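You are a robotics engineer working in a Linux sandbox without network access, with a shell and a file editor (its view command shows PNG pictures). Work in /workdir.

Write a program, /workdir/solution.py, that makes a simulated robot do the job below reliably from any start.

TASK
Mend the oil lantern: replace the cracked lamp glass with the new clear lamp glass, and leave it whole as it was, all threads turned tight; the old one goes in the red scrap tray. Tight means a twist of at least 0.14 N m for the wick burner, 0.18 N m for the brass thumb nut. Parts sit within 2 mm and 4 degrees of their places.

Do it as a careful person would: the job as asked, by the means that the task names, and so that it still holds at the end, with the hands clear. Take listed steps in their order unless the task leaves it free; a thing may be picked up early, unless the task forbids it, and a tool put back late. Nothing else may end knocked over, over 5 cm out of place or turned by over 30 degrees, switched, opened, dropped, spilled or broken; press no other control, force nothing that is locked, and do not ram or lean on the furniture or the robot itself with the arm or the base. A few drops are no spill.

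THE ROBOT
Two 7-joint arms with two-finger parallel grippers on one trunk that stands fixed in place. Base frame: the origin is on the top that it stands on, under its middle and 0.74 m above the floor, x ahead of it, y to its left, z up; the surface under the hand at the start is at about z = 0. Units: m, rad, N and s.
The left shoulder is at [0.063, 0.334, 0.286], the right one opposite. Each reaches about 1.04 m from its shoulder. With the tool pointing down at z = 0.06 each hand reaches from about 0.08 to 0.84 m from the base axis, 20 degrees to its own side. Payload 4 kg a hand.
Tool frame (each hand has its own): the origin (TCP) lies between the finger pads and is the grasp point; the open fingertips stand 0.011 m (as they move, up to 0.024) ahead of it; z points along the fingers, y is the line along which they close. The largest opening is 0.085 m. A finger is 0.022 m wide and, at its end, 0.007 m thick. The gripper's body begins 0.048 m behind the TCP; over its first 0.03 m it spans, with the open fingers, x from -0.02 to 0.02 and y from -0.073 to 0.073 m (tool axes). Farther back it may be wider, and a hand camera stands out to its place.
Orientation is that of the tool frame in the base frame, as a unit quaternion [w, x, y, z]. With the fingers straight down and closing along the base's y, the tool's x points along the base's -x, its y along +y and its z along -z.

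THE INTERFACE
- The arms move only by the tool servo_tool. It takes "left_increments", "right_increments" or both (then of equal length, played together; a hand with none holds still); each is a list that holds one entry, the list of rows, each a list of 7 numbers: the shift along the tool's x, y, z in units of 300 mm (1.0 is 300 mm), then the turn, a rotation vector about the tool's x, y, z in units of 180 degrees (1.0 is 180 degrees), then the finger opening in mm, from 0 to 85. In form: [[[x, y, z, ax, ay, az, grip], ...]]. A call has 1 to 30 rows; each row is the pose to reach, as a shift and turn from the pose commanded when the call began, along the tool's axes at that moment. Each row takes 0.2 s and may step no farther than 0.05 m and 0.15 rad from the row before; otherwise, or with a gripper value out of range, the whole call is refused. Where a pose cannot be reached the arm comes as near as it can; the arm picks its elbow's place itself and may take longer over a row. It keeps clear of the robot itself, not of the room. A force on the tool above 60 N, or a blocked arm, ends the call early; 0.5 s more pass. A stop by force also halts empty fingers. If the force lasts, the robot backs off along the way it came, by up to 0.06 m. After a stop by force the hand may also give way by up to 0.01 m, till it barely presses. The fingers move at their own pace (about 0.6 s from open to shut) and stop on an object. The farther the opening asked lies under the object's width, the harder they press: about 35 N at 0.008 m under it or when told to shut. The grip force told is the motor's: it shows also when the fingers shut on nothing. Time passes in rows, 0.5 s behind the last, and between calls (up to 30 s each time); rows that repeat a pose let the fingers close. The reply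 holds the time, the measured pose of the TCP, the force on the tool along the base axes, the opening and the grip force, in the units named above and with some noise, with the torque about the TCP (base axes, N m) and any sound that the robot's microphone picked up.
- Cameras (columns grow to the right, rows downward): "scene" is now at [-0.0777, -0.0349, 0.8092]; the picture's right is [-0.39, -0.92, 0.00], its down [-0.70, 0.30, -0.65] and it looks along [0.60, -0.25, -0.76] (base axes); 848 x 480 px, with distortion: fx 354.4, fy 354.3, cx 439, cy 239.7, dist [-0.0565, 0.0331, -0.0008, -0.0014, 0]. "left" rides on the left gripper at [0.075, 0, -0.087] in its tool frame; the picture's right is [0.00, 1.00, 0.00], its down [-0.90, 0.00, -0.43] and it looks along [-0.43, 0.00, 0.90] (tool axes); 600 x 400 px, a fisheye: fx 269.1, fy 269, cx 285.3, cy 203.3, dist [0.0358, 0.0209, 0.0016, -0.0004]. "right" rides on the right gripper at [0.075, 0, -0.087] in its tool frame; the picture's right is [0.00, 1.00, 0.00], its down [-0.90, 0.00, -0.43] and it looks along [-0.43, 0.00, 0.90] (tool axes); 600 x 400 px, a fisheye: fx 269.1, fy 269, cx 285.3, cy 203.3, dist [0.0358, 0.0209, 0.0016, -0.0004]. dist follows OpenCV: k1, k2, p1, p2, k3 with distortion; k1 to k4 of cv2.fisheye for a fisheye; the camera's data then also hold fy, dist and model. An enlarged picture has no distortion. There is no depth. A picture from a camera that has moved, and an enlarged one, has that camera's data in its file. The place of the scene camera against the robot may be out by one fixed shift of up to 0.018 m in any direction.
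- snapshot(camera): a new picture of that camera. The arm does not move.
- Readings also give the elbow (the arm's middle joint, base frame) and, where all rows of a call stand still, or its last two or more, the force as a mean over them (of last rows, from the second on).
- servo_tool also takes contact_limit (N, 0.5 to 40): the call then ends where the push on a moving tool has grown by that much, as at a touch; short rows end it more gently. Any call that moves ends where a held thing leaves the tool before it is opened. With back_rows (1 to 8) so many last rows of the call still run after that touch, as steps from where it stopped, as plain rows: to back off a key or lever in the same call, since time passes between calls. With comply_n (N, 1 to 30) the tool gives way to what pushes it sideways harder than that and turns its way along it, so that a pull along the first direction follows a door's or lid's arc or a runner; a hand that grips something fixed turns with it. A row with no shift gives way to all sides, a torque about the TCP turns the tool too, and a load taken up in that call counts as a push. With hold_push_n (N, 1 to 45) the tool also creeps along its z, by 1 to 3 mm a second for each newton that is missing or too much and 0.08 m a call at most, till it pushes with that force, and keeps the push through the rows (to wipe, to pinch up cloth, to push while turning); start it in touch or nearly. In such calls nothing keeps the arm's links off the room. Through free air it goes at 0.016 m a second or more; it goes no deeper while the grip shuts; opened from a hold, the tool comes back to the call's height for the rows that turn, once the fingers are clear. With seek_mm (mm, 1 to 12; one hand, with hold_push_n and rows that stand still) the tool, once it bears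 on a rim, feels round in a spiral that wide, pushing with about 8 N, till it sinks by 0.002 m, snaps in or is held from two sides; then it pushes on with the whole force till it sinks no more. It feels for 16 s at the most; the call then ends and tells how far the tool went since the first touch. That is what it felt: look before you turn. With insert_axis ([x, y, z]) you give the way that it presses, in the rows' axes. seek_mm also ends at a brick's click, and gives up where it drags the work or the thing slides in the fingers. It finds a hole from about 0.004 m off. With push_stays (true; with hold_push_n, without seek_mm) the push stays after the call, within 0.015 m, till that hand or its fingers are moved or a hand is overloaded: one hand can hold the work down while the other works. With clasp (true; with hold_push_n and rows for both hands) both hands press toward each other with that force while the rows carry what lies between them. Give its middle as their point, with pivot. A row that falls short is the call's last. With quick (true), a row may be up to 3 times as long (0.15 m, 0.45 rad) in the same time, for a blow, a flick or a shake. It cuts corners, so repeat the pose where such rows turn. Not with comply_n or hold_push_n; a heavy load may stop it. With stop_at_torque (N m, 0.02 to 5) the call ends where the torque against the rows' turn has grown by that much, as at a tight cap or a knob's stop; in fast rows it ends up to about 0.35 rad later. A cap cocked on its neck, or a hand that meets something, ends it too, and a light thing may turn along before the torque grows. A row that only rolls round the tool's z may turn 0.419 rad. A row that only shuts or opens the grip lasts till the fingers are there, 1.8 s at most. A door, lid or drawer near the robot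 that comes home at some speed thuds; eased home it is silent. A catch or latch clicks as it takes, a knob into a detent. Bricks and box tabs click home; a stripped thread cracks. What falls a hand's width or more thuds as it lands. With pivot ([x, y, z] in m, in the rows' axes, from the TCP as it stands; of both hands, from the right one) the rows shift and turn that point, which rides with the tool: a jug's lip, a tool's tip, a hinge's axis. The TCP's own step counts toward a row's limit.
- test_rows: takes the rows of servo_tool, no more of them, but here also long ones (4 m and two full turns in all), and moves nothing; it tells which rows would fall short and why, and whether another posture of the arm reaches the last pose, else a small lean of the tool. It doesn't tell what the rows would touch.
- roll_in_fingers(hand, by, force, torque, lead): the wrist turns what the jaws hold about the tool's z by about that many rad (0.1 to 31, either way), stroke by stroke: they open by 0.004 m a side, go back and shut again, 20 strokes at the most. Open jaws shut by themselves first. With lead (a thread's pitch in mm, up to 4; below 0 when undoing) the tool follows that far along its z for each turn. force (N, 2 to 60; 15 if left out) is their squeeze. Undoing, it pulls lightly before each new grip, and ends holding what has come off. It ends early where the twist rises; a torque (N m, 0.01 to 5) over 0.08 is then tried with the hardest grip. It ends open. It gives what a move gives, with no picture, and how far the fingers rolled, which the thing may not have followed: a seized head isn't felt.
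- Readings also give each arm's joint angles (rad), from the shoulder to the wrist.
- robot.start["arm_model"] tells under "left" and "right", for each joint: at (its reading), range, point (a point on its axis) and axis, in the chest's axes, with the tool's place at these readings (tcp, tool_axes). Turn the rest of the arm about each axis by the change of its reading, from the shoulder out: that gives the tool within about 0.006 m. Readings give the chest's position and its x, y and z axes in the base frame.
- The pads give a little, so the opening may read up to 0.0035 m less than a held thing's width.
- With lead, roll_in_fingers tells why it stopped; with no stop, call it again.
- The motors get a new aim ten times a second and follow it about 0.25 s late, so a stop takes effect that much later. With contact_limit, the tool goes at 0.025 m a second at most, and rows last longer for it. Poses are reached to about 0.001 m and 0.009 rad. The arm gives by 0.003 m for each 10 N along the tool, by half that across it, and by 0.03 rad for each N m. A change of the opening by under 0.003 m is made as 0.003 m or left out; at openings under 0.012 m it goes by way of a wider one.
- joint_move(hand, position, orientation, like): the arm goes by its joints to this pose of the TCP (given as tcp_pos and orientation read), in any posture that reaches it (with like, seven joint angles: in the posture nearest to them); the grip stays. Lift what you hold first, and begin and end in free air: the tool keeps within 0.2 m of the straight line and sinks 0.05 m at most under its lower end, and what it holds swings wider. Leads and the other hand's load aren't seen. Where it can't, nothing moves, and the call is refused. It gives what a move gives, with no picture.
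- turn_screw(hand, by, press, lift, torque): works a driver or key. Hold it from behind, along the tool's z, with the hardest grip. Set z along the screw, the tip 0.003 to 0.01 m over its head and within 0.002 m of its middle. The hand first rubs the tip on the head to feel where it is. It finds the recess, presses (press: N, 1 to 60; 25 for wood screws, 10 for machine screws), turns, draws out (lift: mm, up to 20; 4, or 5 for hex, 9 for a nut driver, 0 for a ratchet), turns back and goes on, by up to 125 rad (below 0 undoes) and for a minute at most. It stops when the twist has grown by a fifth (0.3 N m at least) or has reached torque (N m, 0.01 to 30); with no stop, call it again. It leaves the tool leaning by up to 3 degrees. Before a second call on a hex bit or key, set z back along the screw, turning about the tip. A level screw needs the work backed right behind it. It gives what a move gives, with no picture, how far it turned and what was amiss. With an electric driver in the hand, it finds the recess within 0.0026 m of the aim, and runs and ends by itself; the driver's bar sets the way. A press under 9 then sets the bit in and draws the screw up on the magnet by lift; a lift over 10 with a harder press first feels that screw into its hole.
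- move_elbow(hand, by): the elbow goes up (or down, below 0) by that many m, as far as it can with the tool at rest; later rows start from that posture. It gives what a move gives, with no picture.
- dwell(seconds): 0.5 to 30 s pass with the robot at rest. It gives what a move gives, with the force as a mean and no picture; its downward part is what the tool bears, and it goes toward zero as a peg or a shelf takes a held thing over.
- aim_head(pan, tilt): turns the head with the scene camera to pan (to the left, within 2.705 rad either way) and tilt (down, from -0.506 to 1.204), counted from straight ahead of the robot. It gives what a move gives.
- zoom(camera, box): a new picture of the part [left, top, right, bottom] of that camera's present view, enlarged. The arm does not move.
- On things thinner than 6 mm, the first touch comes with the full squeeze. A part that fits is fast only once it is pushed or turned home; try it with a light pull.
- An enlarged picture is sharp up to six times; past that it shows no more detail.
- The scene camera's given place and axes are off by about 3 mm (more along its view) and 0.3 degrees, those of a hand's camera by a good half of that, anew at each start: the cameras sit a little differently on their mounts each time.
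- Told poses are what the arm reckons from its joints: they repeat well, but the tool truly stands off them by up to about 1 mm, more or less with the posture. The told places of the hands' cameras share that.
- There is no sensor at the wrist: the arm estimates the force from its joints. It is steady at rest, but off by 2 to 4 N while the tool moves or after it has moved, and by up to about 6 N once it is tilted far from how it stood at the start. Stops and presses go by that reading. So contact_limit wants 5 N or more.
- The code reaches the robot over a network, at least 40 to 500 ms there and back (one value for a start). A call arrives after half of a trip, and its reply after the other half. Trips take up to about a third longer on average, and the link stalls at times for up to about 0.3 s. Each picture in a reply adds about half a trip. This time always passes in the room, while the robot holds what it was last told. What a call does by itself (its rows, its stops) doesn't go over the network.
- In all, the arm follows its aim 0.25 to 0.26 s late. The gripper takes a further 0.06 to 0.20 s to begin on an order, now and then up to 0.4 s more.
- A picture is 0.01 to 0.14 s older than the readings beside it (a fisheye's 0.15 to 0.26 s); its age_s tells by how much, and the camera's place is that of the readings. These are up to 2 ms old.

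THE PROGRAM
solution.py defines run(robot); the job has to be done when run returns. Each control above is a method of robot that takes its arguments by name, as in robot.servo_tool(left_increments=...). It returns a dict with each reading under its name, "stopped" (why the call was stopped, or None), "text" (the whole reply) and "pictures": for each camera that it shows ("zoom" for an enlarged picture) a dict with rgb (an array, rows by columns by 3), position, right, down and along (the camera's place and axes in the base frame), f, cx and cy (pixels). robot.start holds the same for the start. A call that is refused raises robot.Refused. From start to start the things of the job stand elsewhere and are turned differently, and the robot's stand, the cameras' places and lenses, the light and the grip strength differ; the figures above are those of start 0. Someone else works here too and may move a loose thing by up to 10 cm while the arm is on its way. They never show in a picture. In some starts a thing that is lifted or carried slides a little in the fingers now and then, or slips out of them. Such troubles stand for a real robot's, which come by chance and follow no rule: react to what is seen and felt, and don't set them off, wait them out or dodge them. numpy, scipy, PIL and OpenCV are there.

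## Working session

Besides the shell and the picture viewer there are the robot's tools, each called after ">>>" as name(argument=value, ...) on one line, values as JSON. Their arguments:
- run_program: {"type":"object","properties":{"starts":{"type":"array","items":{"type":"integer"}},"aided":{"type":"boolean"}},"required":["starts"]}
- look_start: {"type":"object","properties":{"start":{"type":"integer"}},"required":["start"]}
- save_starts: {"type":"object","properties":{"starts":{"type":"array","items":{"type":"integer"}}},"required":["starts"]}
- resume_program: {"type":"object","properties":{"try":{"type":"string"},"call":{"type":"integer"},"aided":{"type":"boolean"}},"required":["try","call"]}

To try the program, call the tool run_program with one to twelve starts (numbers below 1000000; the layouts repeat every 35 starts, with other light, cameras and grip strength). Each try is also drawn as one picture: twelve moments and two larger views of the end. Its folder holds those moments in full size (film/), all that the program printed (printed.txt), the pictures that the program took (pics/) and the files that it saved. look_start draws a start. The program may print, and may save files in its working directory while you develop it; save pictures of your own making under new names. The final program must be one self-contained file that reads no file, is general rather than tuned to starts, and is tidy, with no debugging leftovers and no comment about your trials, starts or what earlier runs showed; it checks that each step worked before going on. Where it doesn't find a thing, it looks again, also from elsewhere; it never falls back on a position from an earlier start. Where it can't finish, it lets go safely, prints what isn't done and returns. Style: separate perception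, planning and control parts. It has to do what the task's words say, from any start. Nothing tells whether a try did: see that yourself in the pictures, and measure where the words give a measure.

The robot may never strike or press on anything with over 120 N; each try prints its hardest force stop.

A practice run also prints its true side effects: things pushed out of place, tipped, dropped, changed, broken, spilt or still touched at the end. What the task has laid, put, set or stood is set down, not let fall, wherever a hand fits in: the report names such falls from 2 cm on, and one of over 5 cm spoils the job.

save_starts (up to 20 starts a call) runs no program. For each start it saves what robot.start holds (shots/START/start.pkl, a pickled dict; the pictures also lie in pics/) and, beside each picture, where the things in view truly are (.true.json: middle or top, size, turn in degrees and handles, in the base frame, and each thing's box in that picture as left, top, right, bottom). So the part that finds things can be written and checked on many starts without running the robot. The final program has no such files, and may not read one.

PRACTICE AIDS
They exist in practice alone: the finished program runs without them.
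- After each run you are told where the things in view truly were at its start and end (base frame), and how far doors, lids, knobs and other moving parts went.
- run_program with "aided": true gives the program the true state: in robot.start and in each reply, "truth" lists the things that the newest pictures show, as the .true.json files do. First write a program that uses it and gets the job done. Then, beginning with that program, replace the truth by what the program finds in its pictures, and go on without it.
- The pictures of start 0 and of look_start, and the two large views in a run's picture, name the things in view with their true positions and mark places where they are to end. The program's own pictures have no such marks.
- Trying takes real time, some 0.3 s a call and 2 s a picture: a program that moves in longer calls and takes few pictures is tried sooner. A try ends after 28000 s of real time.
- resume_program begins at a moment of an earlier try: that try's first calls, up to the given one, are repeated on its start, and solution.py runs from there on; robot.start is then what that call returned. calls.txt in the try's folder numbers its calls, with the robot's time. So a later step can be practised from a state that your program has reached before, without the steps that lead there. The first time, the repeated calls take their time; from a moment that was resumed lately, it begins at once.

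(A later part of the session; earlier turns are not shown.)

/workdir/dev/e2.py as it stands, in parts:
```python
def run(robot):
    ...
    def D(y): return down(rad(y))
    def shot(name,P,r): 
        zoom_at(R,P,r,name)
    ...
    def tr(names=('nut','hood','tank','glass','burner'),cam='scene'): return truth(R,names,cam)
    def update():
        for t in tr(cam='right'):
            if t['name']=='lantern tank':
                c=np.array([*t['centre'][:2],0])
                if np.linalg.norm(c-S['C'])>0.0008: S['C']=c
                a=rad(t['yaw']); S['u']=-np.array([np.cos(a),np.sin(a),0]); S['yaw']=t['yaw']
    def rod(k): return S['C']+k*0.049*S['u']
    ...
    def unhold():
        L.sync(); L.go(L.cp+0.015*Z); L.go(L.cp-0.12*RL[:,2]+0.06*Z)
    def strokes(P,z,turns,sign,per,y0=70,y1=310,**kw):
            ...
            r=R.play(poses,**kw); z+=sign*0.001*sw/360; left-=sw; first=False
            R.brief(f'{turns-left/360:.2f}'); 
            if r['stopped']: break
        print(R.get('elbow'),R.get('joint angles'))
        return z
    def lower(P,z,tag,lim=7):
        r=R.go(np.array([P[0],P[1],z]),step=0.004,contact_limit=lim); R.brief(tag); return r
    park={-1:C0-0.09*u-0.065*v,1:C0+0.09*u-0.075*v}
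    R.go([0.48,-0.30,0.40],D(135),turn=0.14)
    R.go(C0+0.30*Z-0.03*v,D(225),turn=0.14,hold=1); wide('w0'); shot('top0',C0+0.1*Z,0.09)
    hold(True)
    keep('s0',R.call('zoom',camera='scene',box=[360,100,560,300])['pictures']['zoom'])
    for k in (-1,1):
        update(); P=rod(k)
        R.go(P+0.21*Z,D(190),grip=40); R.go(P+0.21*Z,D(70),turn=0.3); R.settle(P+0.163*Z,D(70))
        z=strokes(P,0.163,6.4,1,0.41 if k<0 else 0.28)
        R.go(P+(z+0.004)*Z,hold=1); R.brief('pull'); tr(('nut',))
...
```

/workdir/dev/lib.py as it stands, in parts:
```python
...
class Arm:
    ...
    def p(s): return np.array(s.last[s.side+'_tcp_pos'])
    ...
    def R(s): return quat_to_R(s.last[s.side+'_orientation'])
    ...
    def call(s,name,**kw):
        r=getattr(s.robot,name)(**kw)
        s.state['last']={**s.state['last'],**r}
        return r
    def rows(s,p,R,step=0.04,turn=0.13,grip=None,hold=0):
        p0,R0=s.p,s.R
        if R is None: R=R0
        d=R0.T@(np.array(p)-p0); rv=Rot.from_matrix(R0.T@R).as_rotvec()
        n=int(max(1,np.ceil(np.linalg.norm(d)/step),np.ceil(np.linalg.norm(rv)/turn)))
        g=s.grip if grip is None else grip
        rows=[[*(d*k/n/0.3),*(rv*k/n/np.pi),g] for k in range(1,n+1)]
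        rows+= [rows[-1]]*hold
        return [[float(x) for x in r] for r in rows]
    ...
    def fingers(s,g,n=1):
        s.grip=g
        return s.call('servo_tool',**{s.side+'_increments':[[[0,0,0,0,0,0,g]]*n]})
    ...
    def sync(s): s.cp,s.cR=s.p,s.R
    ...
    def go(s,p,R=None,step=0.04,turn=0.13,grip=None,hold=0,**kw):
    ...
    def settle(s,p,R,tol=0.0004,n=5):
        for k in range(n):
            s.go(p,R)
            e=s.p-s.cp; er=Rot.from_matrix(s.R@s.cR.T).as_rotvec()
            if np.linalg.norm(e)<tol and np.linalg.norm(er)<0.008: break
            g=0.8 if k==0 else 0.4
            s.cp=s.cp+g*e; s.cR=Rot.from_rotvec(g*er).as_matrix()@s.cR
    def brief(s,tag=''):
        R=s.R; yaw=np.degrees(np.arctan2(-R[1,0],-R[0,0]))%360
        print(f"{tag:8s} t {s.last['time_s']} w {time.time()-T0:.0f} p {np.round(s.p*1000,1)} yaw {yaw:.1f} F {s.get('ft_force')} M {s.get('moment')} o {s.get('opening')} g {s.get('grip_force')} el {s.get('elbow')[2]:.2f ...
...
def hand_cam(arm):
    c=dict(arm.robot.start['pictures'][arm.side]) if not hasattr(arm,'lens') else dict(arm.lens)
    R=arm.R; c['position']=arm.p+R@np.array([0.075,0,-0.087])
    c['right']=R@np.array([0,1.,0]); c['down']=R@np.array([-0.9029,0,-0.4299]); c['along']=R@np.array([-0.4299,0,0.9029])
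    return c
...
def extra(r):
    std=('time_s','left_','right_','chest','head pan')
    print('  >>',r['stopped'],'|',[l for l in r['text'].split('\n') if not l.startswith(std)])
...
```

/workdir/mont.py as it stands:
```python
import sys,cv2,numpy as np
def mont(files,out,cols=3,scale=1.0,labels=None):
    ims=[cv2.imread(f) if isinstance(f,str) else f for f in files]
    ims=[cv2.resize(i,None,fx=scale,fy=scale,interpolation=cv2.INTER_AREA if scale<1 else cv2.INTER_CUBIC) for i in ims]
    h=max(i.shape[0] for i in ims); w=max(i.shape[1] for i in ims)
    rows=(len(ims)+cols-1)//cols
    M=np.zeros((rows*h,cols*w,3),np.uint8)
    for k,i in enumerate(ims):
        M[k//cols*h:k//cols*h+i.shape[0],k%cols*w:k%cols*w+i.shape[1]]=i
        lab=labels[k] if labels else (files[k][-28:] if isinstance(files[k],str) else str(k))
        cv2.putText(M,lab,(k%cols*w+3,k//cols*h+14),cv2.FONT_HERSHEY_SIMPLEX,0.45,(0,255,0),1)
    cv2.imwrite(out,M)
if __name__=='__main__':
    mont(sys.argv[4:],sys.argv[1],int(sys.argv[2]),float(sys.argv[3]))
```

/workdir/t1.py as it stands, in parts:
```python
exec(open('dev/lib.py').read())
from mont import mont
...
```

```bash
cd /workdir; cat > pr.sh <<'E'
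sed -e "s/\x27//g; s/ thumb nut/nut/g; s/ntern //g; s/lamp glass/glass/g; s/, /,/g; s/0\.\([0-9][0-9][0-9]\)/.\1/g" $1/printed.txt | cut -c1-${2:-190}
E
sh pr.sh runs/010_start1
```

```text
[ .3295  .7854 -.1082  1.4439 -1.2026  .8096 -1.205 ]
Lover    t 24.7 w 31 p [ 593.1 -213.4   66.8] yaw 274.7 F [0.0,0.6,-0.3] M [-0.31,-0.12,-0.12] o 0.0 g 33.3 el 0.47 j7 -.997 
Ltouch   t 26.6 w 36 p [ 592.9 -213.1   58.8] yaw 274.9 F [-1.4,1.8,1.3] M [-0.34,-0.25,0.1] o 0.0 g 31.7 el 0.47 j7 -.977 stopped in row 5 (left hand): the force on the tool changed by as m
Lpush    t 28.4 w 42 p [ 593.9 -214.1   58.4] yaw 274.3 F [-8.0,8.9,18.7] M [-0.32,-0.11,0.08] o 0.0 g 31.3 el 0.46 j7 -.944 
  truth: [(glass,[0.46,-.139,.045],23.0,0),(hood,[.559,-.262,.149],135.0,0),(nut,[.593,-.296,.147],135.0,0),(nut,[.524,-.227,.147],135.0,0),(glass,[.559,-.262,.081],135.0,0),(tank,[.559,-.26
0.67     t 41.5 w 91 p [ 524.3 -227.   163.6] yaw 309.8 F [-1.3,2.9,0.0] M [-0.36,-0.21,0.09] o .0248 g 36.6 el 0.54 j7 1.269 
1.33     t 49.9 w 122 p [ 524.9 -227.8  164.2] yaw 309.7 F [-2.1,-0.4,1.6] M [-0.39,-0.24,0.03] o .0253 g 38.3 el 0.54 j7 1.279 
2.00     t 58.9 w 155 p [ 524.6 -227.2  165.4] yaw 309.7 F [-0.7,-0.6,0.2] M [-0.32,-0.34,0.06] o .0253 g 37.7 el 0.54 j7 1.276 
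2.67     t 67.4 w 183 p [ 524.4 -226.9  166.1] yaw 309.9 F [-1.9,1.7,0.7] M [-0.27,-0.14,0.21] o .0248 g 37.0 el 0.54 j7 1.286 
3.33     t 76.2 w 211 p [ 524.4 -226.6  166.5] yaw 309.8 F [-0.9,1.5,0.5] M [-0.09,-0.07,0.1] o .0253 g 38.8 el 0.54 j7 1.283 
4.00     t 84.7 w 239 p [ 524.1 -226.4  167. ] yaw 310.1 F [-2.1,1.8,0.0] M [-0.15,-0.17,0.1] o .0253 g 37.1 el 0.54 j7 1.286 
4.67     t 93.1 w 266 p [ 524.4 -226.8  168.1] yaw 309.9 F [-1.7,2.8,0.6] M [-0.41,-0.24,0.05] o .0248 g 37.1 el 0.54 j7 1.285 
5.33     t 101.6 w 294 p [ 524.  -226.7  168.3] yaw 310.1 F [-1.0,3.1,-0.7] M [-0.25,0.0,0.0] o .0253 g 37.9 el 0.53 j7 1.251 
6.00     t 110.1 w 324 p [ 524.2 -227.1  169.4] yaw 309.9 F [-2.6,0.7,0.2] M [-0.28,0.08,0.14] o .0253 g 37.4 el 0.53 j7 1.267 
6.40     t 117.0 w 347 p [ 523.4 -227.4  170.1] yaw 214.0 F [-4.8,-1.4,0.6] M [-0.27,0.04,0.03] o .0248 g 37.9 el 0.63 j7 .005 
[.2979,-.3859,.6291] [-.202,.628,-.674,1.6,.431,1.07,.005]
pull     t 118.3 w 354 p [ 523.6 -227.   173.4] yaw 214.0 F [-3.2,-0.7,-1.4] M [-0.29,0.11,0.0] o .0248 g 36.9 el 0.63 j7 .009 
  truth: [(nut,[.593,-.296,.147],135.0,0),(nut,[.525,-.226,.156],-90.0,1)]
down     t 128.7 w 393 p [ 449.  -243.4   34.9] yaw 135.0 F [1.1,3.1,1.1] M [-0.51,0.09,0.17] o .0248 g 37.9 el 0.62 j7 -.728 stopped in row 5 (right hand): the force on the tool changed by 
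  truth: [(nut,[.593,-.296,.147],135.0,0),(nut,[0.45,-.244,.018],-170.0,0)]
  truth: [(glass,[0.46,-.139,.045],23.0,0),(hood,[.558,-.261,.149],135.0,0),(nut,[.593,-.296,.147],135.0,0),(nut,[0.45,-.244,.018],-170.0,0),(glass,[.558,-.262,.081],135.0,0),(tank,[.558,-.2
0.67     t 150.4 w 470 p [ 593.  -296.4  163.9] yaw 309.9 F [-0.5,2.3,0.1] M [-0.1,0.03,0.07] o .0248 g 37.8 el 0.53 j7 1.555 
1.33     t 159.8 w 497 p [ 592.9 -296.3  165. ] yaw 310.2 F [-0.8,3.1,-1.6] M [-0.26,-0.14,0.12] o .0253 g 37.8 el 0.54 j7 1.588 
2.00     t 169.0 w 525 p [ 593.7 -296.7  165.2] yaw 310.1 F [-0.2,-0.8,0.2] M [-0.23,-0.01,0.17] o .0253 g 37.6 el 0.54 j7 1.604 
2.67     t 178.5 w 552 p [ 593.5 -296.9  166.1] yaw 309.9 F [2.5,0.4,0.2] M [-0.49,-0.05,0.1] o .0248 g 36.9 el 0.54 j7 1.6 
3.33     t 187.8 w 578 p [ 593.8 -297.1  166.8] yaw 309.9 F [2.2,-1.6,-0.9] M [-0.13,0.01,0.14] o .0253 g 38.2 el 0.54 j7 1.599 
4.00     t 197.1 w 603 p [ 594.2 -297.3  168.1] yaw 310.1 F [0.7,-1.0,2.1] M [-0.33,-0.28,0.13] o .0253 g 37.7 el 0.54 j7 1.604 
4.67     t 206.3 w 628 p [ 593.9 -297.1  168.3] yaw 310.1 F [0.6,-2.3,0.2] M [-0.12,-0.32,0.1] o .0248 g 36.8 el 0.54 j7 1.604 
5.33     t 215.3 w 654 p [ 594.1 -297.2  169. ] yaw 310.1 F [-0.1,-0.6,0.7] M [-0.35,-0.33,0.09] o .0253 g 37.9 el 0.54 j7 1.585 
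6.00     t 224.4 w 688 p [ 593.5 -297.   169.8] yaw 310.1 F [1.1,-1.1,0.1] M [-0.2,0.06,0.2] o .0253 g 37.8 el 0.53 j7 1.571 
6.40     t 231.7 w 710 p [ 592.8 -297.   169.9] yaw 214.1 F [0.5,-0.8,-0.1] M [-0.27,0.38,0.0] o .0248 g 37.2 el 0.60 j7 .204 
[.3271,-.413,0.6] [-.278,.737,-.621,1.377,0.44,1.168,.204]
pull     t 232.9 w 715 p [ 592.8 -296.7  173.2] yaw 214.0 F [0.9,-3.4,-2.4] M [-0.09,0.24,-0.04] o .0248 g 37.8 el 0.60 j7 .202 
  truth: [(nut,[.594,-.296,.157],-90.0,1),(nut,[0.45,-.244,.018],-170.0,0)]
down     t 244.8 w 752 p [ 569.5 -378.1   34.5] yaw 135.1 F [0.0,0.4,1.7] M [-0.1,-0.07,0.15] o .0248 g 37.4 el 0.57 j7 -.304 stopped in row 5 (right hand): the force on the tool changed by 
  truth: [(nut,[0.57,-.379,.018],-169.0,0),(nut,[0.45,-.244,.018],-170.0,0)]
  truth: [(glass,[0.46,-.139,.045],23.0,0),(hood,[.558,-.262,.149],135.0,0),(nut,[0.57,-.379,.018],-169.0,0),(nut,[0.45,-.244,.018],-170.0,0),(glass,[.559,-.262,.081],135.0,0),(tank,[.559,-.
hood     t 265.9 w 811 p [ 558.5 -261.3  163. ] yaw 225.0 F [0.8,-0.8,0.8] M [0.03,0.11,0.08] o .0299 g 41.8 el 0.64 j7 .738 
lifted   t 268.1 w 820 p [ 558.8 -262.3  200.2] yaw 225.0 F [0.3,0.3,-0.5] M [-0.18,0.05,0.12] o .0299 g 41.6 el 0.65 j7 .745 
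  truth: [(glass,[0.46,-.139,.045],23.0,0),(hood,[.558,-.263,.186],135.0,0),(ick burner,[.559,-.262,.052],135.0,0),(nut,[0.57,-.379,.018],-169.0,0),(nut,[0.45,-.244,.018],-170.0,0),(glass,[.
down     t 274.9 w 839 p [396.3 -43.   43.1] yaw 224.9 F [0.2,0.4,3.0] M [-0.09,0.03,0.18] o .0299 g 41.3 el 0.61 j7 .164 stopped in row 5 (right hand): the force on the tool changed by as m
  truth: [(glass,[0.46,-.139,.045],23.0,0),(hood,[.396,-.044,.029],135.0,0),(ick burner,[.559,-.262,.052],135.0,0),(nut,[0.57,-.379,.018],-169.0,0),(nut,[0.45,-.244,.018],-170.0,0),(glass,[.
old      t 294.5 w 881 p [ 558.4 -262.1  122. ] yaw 135.2 F [1.2,0.3,-0.1] M [-0.06,0.13,-0.02] o .0508 g 16.7 el 0.61 j7 -.586 
lifted   t 297.1 w 890 p [ 558.5 -261.6  239.7] yaw 135.2 F [0.9,-0.6,-0.3] M [0.07,0.1,0.06] o .0508 g 17.1 el 0.64 j7 -.658 
  truth: [(glass,[0.46,-.139,.045],23.0,0),(hood,[.396,-.044,.029],135.0,0),(ick burner,[.559,-.262,.052],135.0,0),(nut,[0.57,-.379,.018],-169.0,0),(nut,[0.45,-.244,.018],-170.0,0),(glass,[.
down     t 303.7 w 911 p [ 706.9 -382.    90. ] yaw 135.1 F [-0.8,1.1,1.9] M [-0.13,-0.26,0.05] o .0508 g 17.2 el 0.50 j7 -.464 stopped in row 7 (right hand): the force on the tool changed b
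  truth: [(glass,[0.46,-.139,.045],23.0,0),(hood,[.396,-.044,.029],135.0,0),(ick burner,[.559,-.262,.052],135.0,0),(nut,[0.57,-.379,.018],-169.0,0),(nut,[0.45,-.244,.018],-170.0,0),(glass,[.
new      t 332.4 w 972 p [ 461.  -138.6   86.5] yaw 135.0 F [-0.6,0.0,2.8] M [-0.26,-0.05,0.18] o .052 g 21.1 el 0.62 j7 -0.84 
g.003   t 347.7 w 1014 p [ 559.6 -263.7  122.7] yaw 135.0 F [-0.5,1.4,2.3] M [-0.18,-0.01,0.18] o .052 g 20.2 el 0.61 j7 -.572 stopped in row 5 (right hand): the force on the tool changed by
  truth: [(glass,[.559,-.263,.081],23.0,1),(glass,[.708,-.382,.049],135.0,0),(tank,[.559,-.262,.071],135.0,0)]
g0.0     t 353.5 w 1030 p [ 558.6 -262.3  122.3] yaw 135.0 F [-0.1,0.9,1.8] M [-0.19,-0.08,0.19] o .052 g 20.2 el 0.61 j7 -.578 stopped in row 5 (right hand): the force on the tool changed b
  truth: [(glass,[.558,-.262,.081],23.0,0),(glass,[.708,-.382,.049],135.0,0),(tank,[.559,-.262,.071],135.0,0)]
  truth: [(glass,[.558,-.262,.081],23.0,0),(hood,[.396,-.044,.029],135.0,0),(ick burner,[.559,-.262,.052],135.0,0),(nut,[0.57,-.379,.018],-169.0,0),(nut,[0.45,-.244,.018],-170.0,0),(glass,[.
hood     t 373.1 w 1053 p [395.9 -42.4  42.1] yaw 224.7 F [-1.5,0.6,1.7] M [-0.05,-0.17,0.14] o .0299 g 41.9 el 0.61 j7 .166 
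h.003   t 386.3 w 1075 p [ 560.7 -264.7  178.4] yaw 225.2 F [0.6,1.0,1.0] M [-0.28,0.01,0.09] o .0299 g 42.0 el 0.64 j7 .759 stopped in row 4 (right hand): the force on the tool changed by a
  truth: [(hood,[0.56,-.265,.165],136.0,0),(tank,[.559,-.262,.071],135.0,0)]
h.0018  t 393.5 w 1090 p [ 559.4 -262.   162.1] yaw 225.3 F [-0.1,1.3,1.8] M [0.04,0.03,0.08] o .0299 g 41.8 el 0.63 j7 .757 stopped in row 7 (right hand): the force on the tool changed by a
  truth: [(hood,[.559,-.263,.149],136.0,0),(tank,[.559,-.262,.071],135.0,0)]
h0.0     t 399.8 w 1103 p [ 558.7 -261.5  162. ] yaw 224.8 F [-1.0,-0.2,3.5] M [0.08,-0.22,0.22] o .0299 g 42.2 el 0.63 j7 .744 stopped in row 7 (right hand): the force on the tool changed b
  truth: [(hood,[.558,-.262,.149],135.0,0),(tank,[.559,-.262,.071],135.0,0)]
  truth: [(glass,[.558,-.262,.081],23.0,0),(hood,[.558,-.262,.149],135.0,0),(ick burner,[.559,-.262,.052],135.0,0),(nut,[0.57,-.379,.018],-169.0,0),(nut,[0.45,-.244,.018],-170.0,0),(glass,[.
Lover    t 412.1 w 1125 p [ 592.6 -212.3   64.4] yaw 274.9 F [1.5,-2.0,-2.7] M [-0.54,0.04,-0.21] o 0.0 g 33.4 el 0.47 j7 -0.99 
Ltouch   t 413.9 w 1127 p [ 592.9 -212.1   55.5] yaw 274.9 F [-0.2,-1.8,-0.9] M [-0.08,-0.22,0.04] o 0.0 g 33.8 el 0.46 j7 -.969 stopped in row 4 (left hand): the force on the tool changed b
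Lpush    t 415.7 w 1131 p [ 594.3 -212.3   54.2] yaw 274.4 F [-5.0,6.6,18.3] M [-0.35,0.02,-0.02] o 0.0 g 34.3 el 0.46 j7 -.934 
nut      t 425.4 w 1160 p [ 449.2 -244.1   34.6] yaw 135.2 F [-0.4,0.9,0.6] M [-0.16,-0.17,0.13] o .0248 g 37.0 el 0.62 j7 -.623 
  truth: [(glass,[.556,-.275,.081],18.0,0),(hood,[.555,-.275,.149],130.0,0),(ick burner,[.556,-.275,.052],130.0,0),(nut,[0.57,-.379,.018],-169.0,0),(nut,[.524,-.226,.193],-170.0,0),(glass,[.
Traceback (most recent call last):
  File "solution.py",line 264,in run
    R.go(P+0.19*Z,D(225),turn=0.3)
    ~~~~^^^^^^^^^^^^^^^^^^^^^^^^^^
  File "solution.py",line 64,in go
    r=s.play(poses[i:i+30],**kw)
  File "solution.py",line 51,in play
    r=raw(s,rows,**kw); s.grip=poses[-1][2]
  File "solution.py",line 150,in raw
    return arm.call(servo_tool,**{arm.side+_increments:[[[float(x) for x in r] for r in rows]]},**kw)
           ~~~~~~~~^^^^^^^^^^^^^^^^^^^^^^^^^^^^^^^^^^^^^^^^^^^^^^^^^^^^^^^^^^^^^^^^^^^^^^^^^^^^^^^^^^^^^^
  File "solution.py",line 22,in call
    r=getattr(s.robot,name)(**kw)
Refused: row 1 steps farther than a row can; nothing moved
```

```bash
cd /workdir; D=runs/010_start1; ls $D/*.png | xargs -n1 basename | tr '\n' ' '; tail -14 $D/calls.txt; python3 mont.py v/m.png 4 0.75 $D/top0.png $D/top1.png $D/top2.png $D/top3.png $D/burner.png $D/burner2.png $D/nuthand-1.png $D/nuttable-1.png $D/hoodnear.png $D/hoodhand.png $D/hoodtable.png $D/hoodover0.0.png
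```

```text
burner.png burner2.png burner3.png film.png hoodgrip.png hoodhand.png hoodnear.png hoodover0.0.png hoodover0.0018.png hoodover0.003.png hoodtable.png newfar.png newhand.png newin0.0.png newin0.003.png newnear.png newover.png nuthand-1.png nuthand1.png nuttable-1.png nuttable1.png oldgrip.png oldhand.png oldnear.png s0.png top0.png top1.png top2.png top3.png top4.png top5.png w0.png w1.png w2.png w3.png whood.png wnew.png wnut-1.png wnut1.png wtray.png 217 410.1 s servo_tool
218 411.1 s servo_tool
219 412.1 s servo_tool
220 413.9 s servo_tool
221 415.7 s servo_tool
222 419.1 s servo_tool
223 420.7 s servo_tool
224 421.8 s servo_tool
225 422.9 s servo_tool
226 423.8 s servo_tool
227 425.4 s servo_tool
228 427.4 s servo_tool
229 428.6 s servo_tool
230 428.9 s snapshot
```

View /workdir/v/m.png

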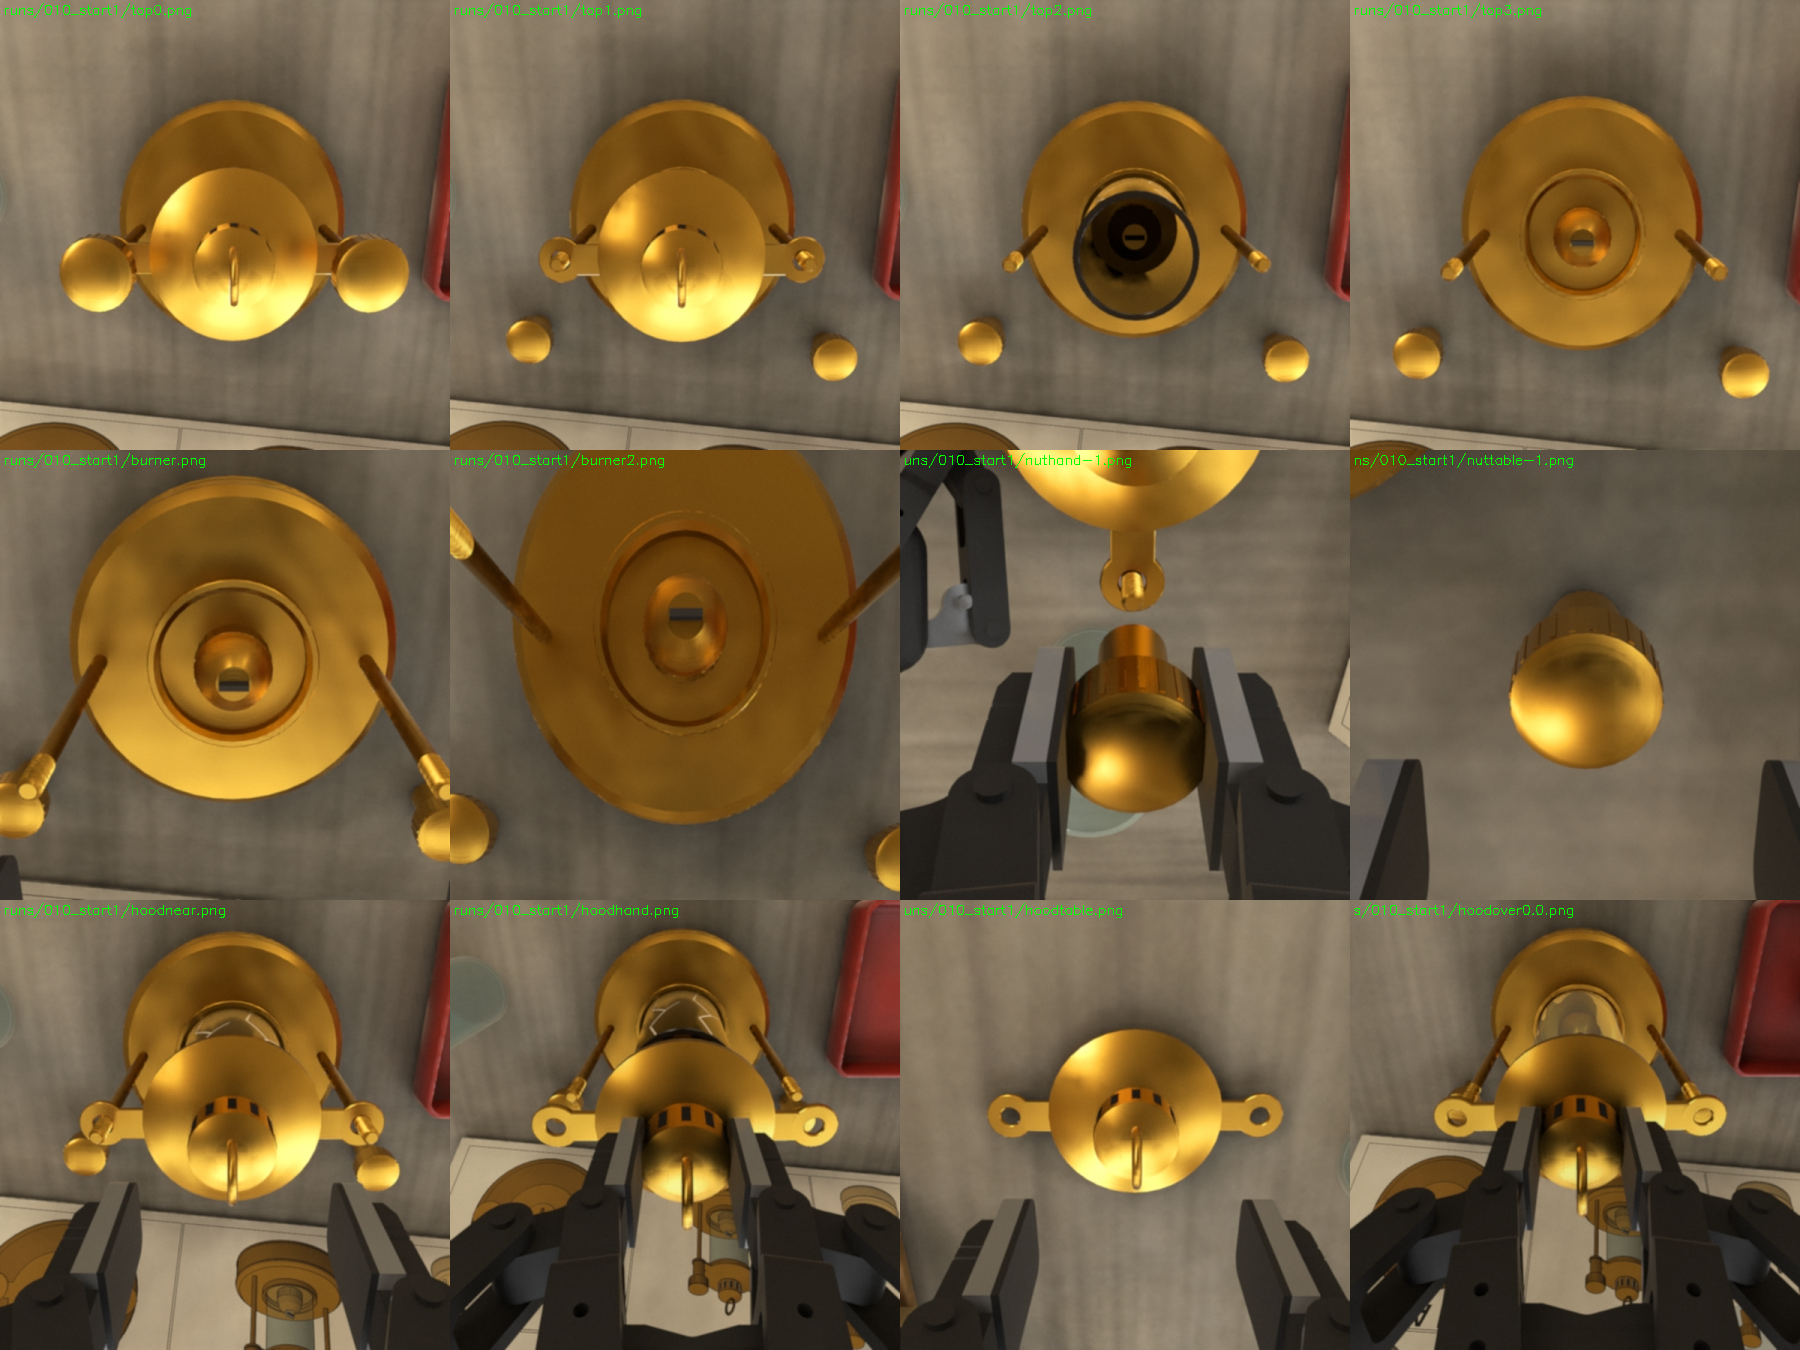

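```bash
cd /workdir; python3 - <<'E'
s=open('dev/lib.py').read()
s=s.replace("n=int(max(1,np.ceil(np.linalg.norm(d)/step),np.ceil(np.linalg.norm(rv)/turn)))\n        poses=","if np.linalg.norm(d)>0.0005 or np.linalg.norm(rv[:2])>0.002: turn=min(turn,0.14)\n        n=int(max(1,np.ceil(np.linalg.norm(d)/step),np.ceil(np.linalg.norm(rv)/turn)))\n        poses=")
s=s.replace("c=dict(arm.robot.start['pictures'][arm.side]) if not hasattr(arm,'lens') else dict(arm.lens)","c=dict(arm.robot.start['pictures'][arm.side]) if not hasattr(arm,'lens') else dict(arm.lens)")
open('dev/lib.py','w').write(s)
s=open('dev/e2.py').read()
head=s[:s.index("    R.go([0.48,-0.30,0.40]")]
body='''
    st=pickle.load(open('/workdir/shots/1/start.pkl','rb')); R.lens=st['pictures']['right']; L.lens=st['pictures']['left']
    R.call('dwell',seconds=0.5); L.grip=0; R.grip=50; L.sync(); R.sync(); L.brief('L0')
    def ts(): tr(('nut','tank'))
    r=L.go(L.cp-0.016*Z,step=0.004,contact_limit=6); L.brief('Ltouch')
    for k in range(3):
        L.go(L.cp-0.0015*Z+0.0004*np.array([0,-1,0]),hold=2); L.brief('Lpress')
    ts()
    for k in (-1,1):
        R.go(park[k]+0.22*Z,D(135),grip=45); R.go(park[k]+0.07*Z); R.settle(park[k]+0.034*Z,D(135)); R.fingers(15); R.brief('nut')
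        R.go(park[k]+0.21*Z); R.go(rod(k)+0.21*Z); update(); P=rod(k); L.brief('L')
        R.go(P+0.19*Z); R.go(P+0.19*Z,D(225),turn=0.3)
        for off in ((0.003,0.002,0.001,0.0) if k<0 else (0.0,)):
            R.settle(P+off*u+0.180*Z,D(225)); shot(f'nutover{k}_{off}',P+0.145*Z,0.035); lower(P+off*u,0.164,f'n{off}'); ts()
        z=R.p[2]; shot(f'nutin{k}',P+0.145*Z,0.035)
        R.fingers(36); R.go(P+z*Z); R.go(P+z*Z,D(310),turn=0.4); ts()
        z=strokes(P,z,1.333,-1,0.41); ts()
        R.fingers(36); R.go(P+z*Z,D(310),turn=0.41)
        z=strokes(P,z,4,-1,0.41,stop_at_torque=0.25); ts()
        R.fingers(36); R.go(P+z*Z); R.go(P+z*Z,D(310),turn=0.41); R.fingers(15); R.brief('grip'); L.brief('L')
        if k<0:
            for rep in range(4):
                r=R.go(P+(z-0.0003)*Z,D(135),turn=0.1,stop_at_torque=0.2); R.brief('tight'); extra(r); ts()
                R.call('dwell',seconds=0.5); R.brief('dwell'); R.fingers(36); R.brief('open'); ts()
                z-=0.0002
                R.go(P+z*Z,D(np.degrees(np.arctan2(-R.R[1,0],-R.R[0,0])))); R.go(P+z*Z,D(310),turn=0.41); R.fingers(15); R.brief('grip')
            for j in range(8):
                R.go(P+z*Z,D(310+2*(j+1)),hold=2); R.brief('undo')
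            ts()
        else:
            R.fingers(36); R.go(P+z*Z,D(190),turn=0.41)
            r=R.call('roll_in_fingers',hand='right',by=8,torque=0.28,lead=1.0); R.sync(); R.brief('roll'); extra(r); ts()
        L.brief('L')
        R.fingers(45); R.sync(); R.go(R.cp+0.05*Z); R.go(R.cp,D(190),turn=0.3)
    unhold(); R.go(S['C']+0.30*Z-0.03*v,D(225),hold=1); shot('top6',S['C']+0.1*Z,0.09)
'''
open('dev/e3.py','w').write(head+body)
E
cat dev/lib.py dev/e3.py > solution.py; python3 -m py_compile solution.py
```

```text
(no output)
```

>>> resume_program(try="010_start1", call=219, aided=true)

```text
start 1: the program ran to its end; ended at 809 s after 167 calls; force stops 0; side effects: none; picture: runs/011_start1/film.png
truly, at the start (base frame, m): clear lamp glass middle [0.46, -0.139, 0.045], turned 23.0 degrees; lantern hood middle [0.559, -0.262, 0.149], turned 135.0 degrees; brass thumb nut middle [0.593, -0.296, 0.147], turned 135.0 degrees; brass thumb nut middle [0.524, -0.227, 0.147], turned 135.0 degrees; cracked lamp glass middle [0.559, -0.262, 0.081], turned 135.0 degrees; red scrap tray top [0.707, -0.382, 0.004], turned 135.0 degrees; lantern leaflet middle [0.403, -0.427, 0.133], turned 129.0 degrees; notched end panel middle [0.258, 0.039, 0.092], turned 135.0 degrees; notched end panel middle [0.216, -0.003, 0.092], turned 135.0 degrees; lantern tank middle [0.559, -0.262, 0.071], turned 135.0 degrees
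truly, at the end (base frame, m): clear lamp glass middle [0.553, -0.278, 0.081], turned 14.0 degrees; lantern hood middle [0.552, -0.277, 0.149], turned 124.0 degrees; wick burner middle [0.552, -0.278, 0.052], turned 124.0 degrees; brass thumb nut middle [0.58, -0.318, 0.147], turned -54.0 degrees; brass thumb nut middle [0.525, -0.237, 0.147], turned -116.0 degrees; cracked lamp glass middle [0.708, -0.382, 0.049], turned 135.0 degrees; red scrap tray top [0.707, -0.382, 0.004], turned 135.0 degrees; lantern tank middle [0.552, -0.278, 0.071], turned 124.0 degrees; lantern leaflet middle [0.403, -0.427, 0.133], turned 129.0 degrees; red scrap tray middle [0.707, -0.382, 0.015], turned 135.0 degrees; notched end panel middle [0.258, 0.039, 0.092], turned 135.0 degrees; notched end panel middle [0.216, -0.003, 0.092], turned 135.0 degrees; clear wide panel middle [0.173, -0.046, 0.092], turned 135.0 degrees
ntern tank', [0.55, -0.274, 0.071], 131.0, 0)]
  truth: [(' thumb nut', [0.583, -0.311, 0.153], -79.0, 0), (' thumb nut', [0.518, -0.237, 0.147], -108.0, 0), ('ntern tank', [0.55, -0.274, 0.071], 131.0, 0)]
0.67     t 678.9 w 1629 p [ 583.2 -310.9  169.7] yaw 69.9 F [3.0, -1.4, 0.9] M [-0.24, -0.29, 0.06] o 0.0253 g 37.6 el 0.49 j7 -1.18 
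1.33     t 687.4 w 1654 p [ 582.5 -311.   168.8] yaw 70.5 F [1.1, -3.0, -1.0] M [-0.18, -0.01, 0.08] o 0.0253 g 37.9 el 0.54 j7 -1.276 
[0.3301, -0.1302, 0.5399] [0.667, 0.908, 1.26, 1.477, -0.867, 1.381, -1.276]
  truth: [(' thumb nut', [0.583, -0.31, 0.152], 160.0, 0), (' thumb nut', [0.518, -0.237, 0.147], -108.0, 0), ('ntern tank', [0.551, -0.274, 0.071], 132.0, 0)]
0.67     t 693.7 w 1672 p [ 581.  -311.4  167.9] yaw 313.5 F [3.0, 2.1, 0.8] M [-0.53, -0.04, 0.1] o 0.0253 g 37.3 el 0.34 j7 -3.06 
1.33     t 703.8 w 1714 p [ 581.9 -310.2  169.3] yaw 313.3 F [3.6, -2.3, 2.3] M [-0.29, 0.1, 0.12] o 0.0248 g 37.1 el 0.34 j7 -3.065 
2.00     t 713.5 w 1748 p [ 583.6 -312.9  171.7] yaw 313.2 F [3.9, -4.7, 5.4] M [-0.29, 0.0, 0.24] o 0.0253 g 38.2 el 0.34 j7 -3.067 
2.67     t 723.0 w 1781 p [ 582.  -315.1  169. ] yaw 313.2 F [2.7, -4.8, 5.4] M [-0.2, -0.15, 0.19] o 0.0253 g 37.5 el 0.34 j7 -3.063 
3.33     t 732.9 w 1822 p [ 580.9 -314.1  166.4] yaw 313.3 F [3.9, -4.5, 4.2] M [-0.24, 0.02, 0.14] o 0.0253 g 37.6 el 0.34 j7 -3.056 
4.00     t 742.5 w 1861 p [ 580.8 -312.4  165.4] yaw 313.3 F [2.4, -3.9, 2.6] M [-0.06, -0.11, 0.02] o 0.0253 g 37.7 el 0.34 j7 -3.058 
[0.3999, -0.0891, 0.3421] [0.651, 1.422, 2.019, 1.491, -1.45, 2.019, -3.058]
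  truth: [(' thumb nut', [0.582, -0.313, 0.149], 44.0, 1), (' thumb nut', [0.522, -0.235, 0.147], -113.0, 1), ('ntern tank', [0.553, -0.274, 0.072], 127.0, 1)]
grip     t 748.5 w 1879 p [ 580.2 -312.9  164.9] yaw 313.0 F [0.3, 0.6, 1.5] M [0.03, -0.23, 0.08] o 0.0253 g 37.9 el 0.34 j7 -3.06 
L        t 748.5 w 1879 p [ 593.2 -212.6   55.6] yaw 275.1 F [0.8, -0.5, 2.3] M [0.11, 0.02, -0.21] o 0.0 g 33.8 el 0.46 j7 -0.972 
roll     t 795.1 w 2037 p [ 579.6 -318.5  164.6] yaw 34.6 F [-1.3, 2.0, 0.7] M [-0.5, -0.26, 0.08] o 0.0375 g 0.1 el 0.59 j7 -2.105 
  >> None | ['fingers rolled: 7.994', 'strokes: 4']
  truth: [(' thumb nut', [0.58, -0.318, 0.147], -54.0, 0), (' thumb nut', [0.525, -0.237, 0.147], -116.0, 0), ('ntern tank', [0.552, -0.278, 0.071], 124.0, 0)]
L        t 795.1 w 2040 p [ 593.2 -212.6   55.5] yaw 275.1 F [0.8, -0.7, 2.3] M [0.11, 0.06, -0.21] o 0.0 g 33.9 el 0.46 j7 -0.972
```

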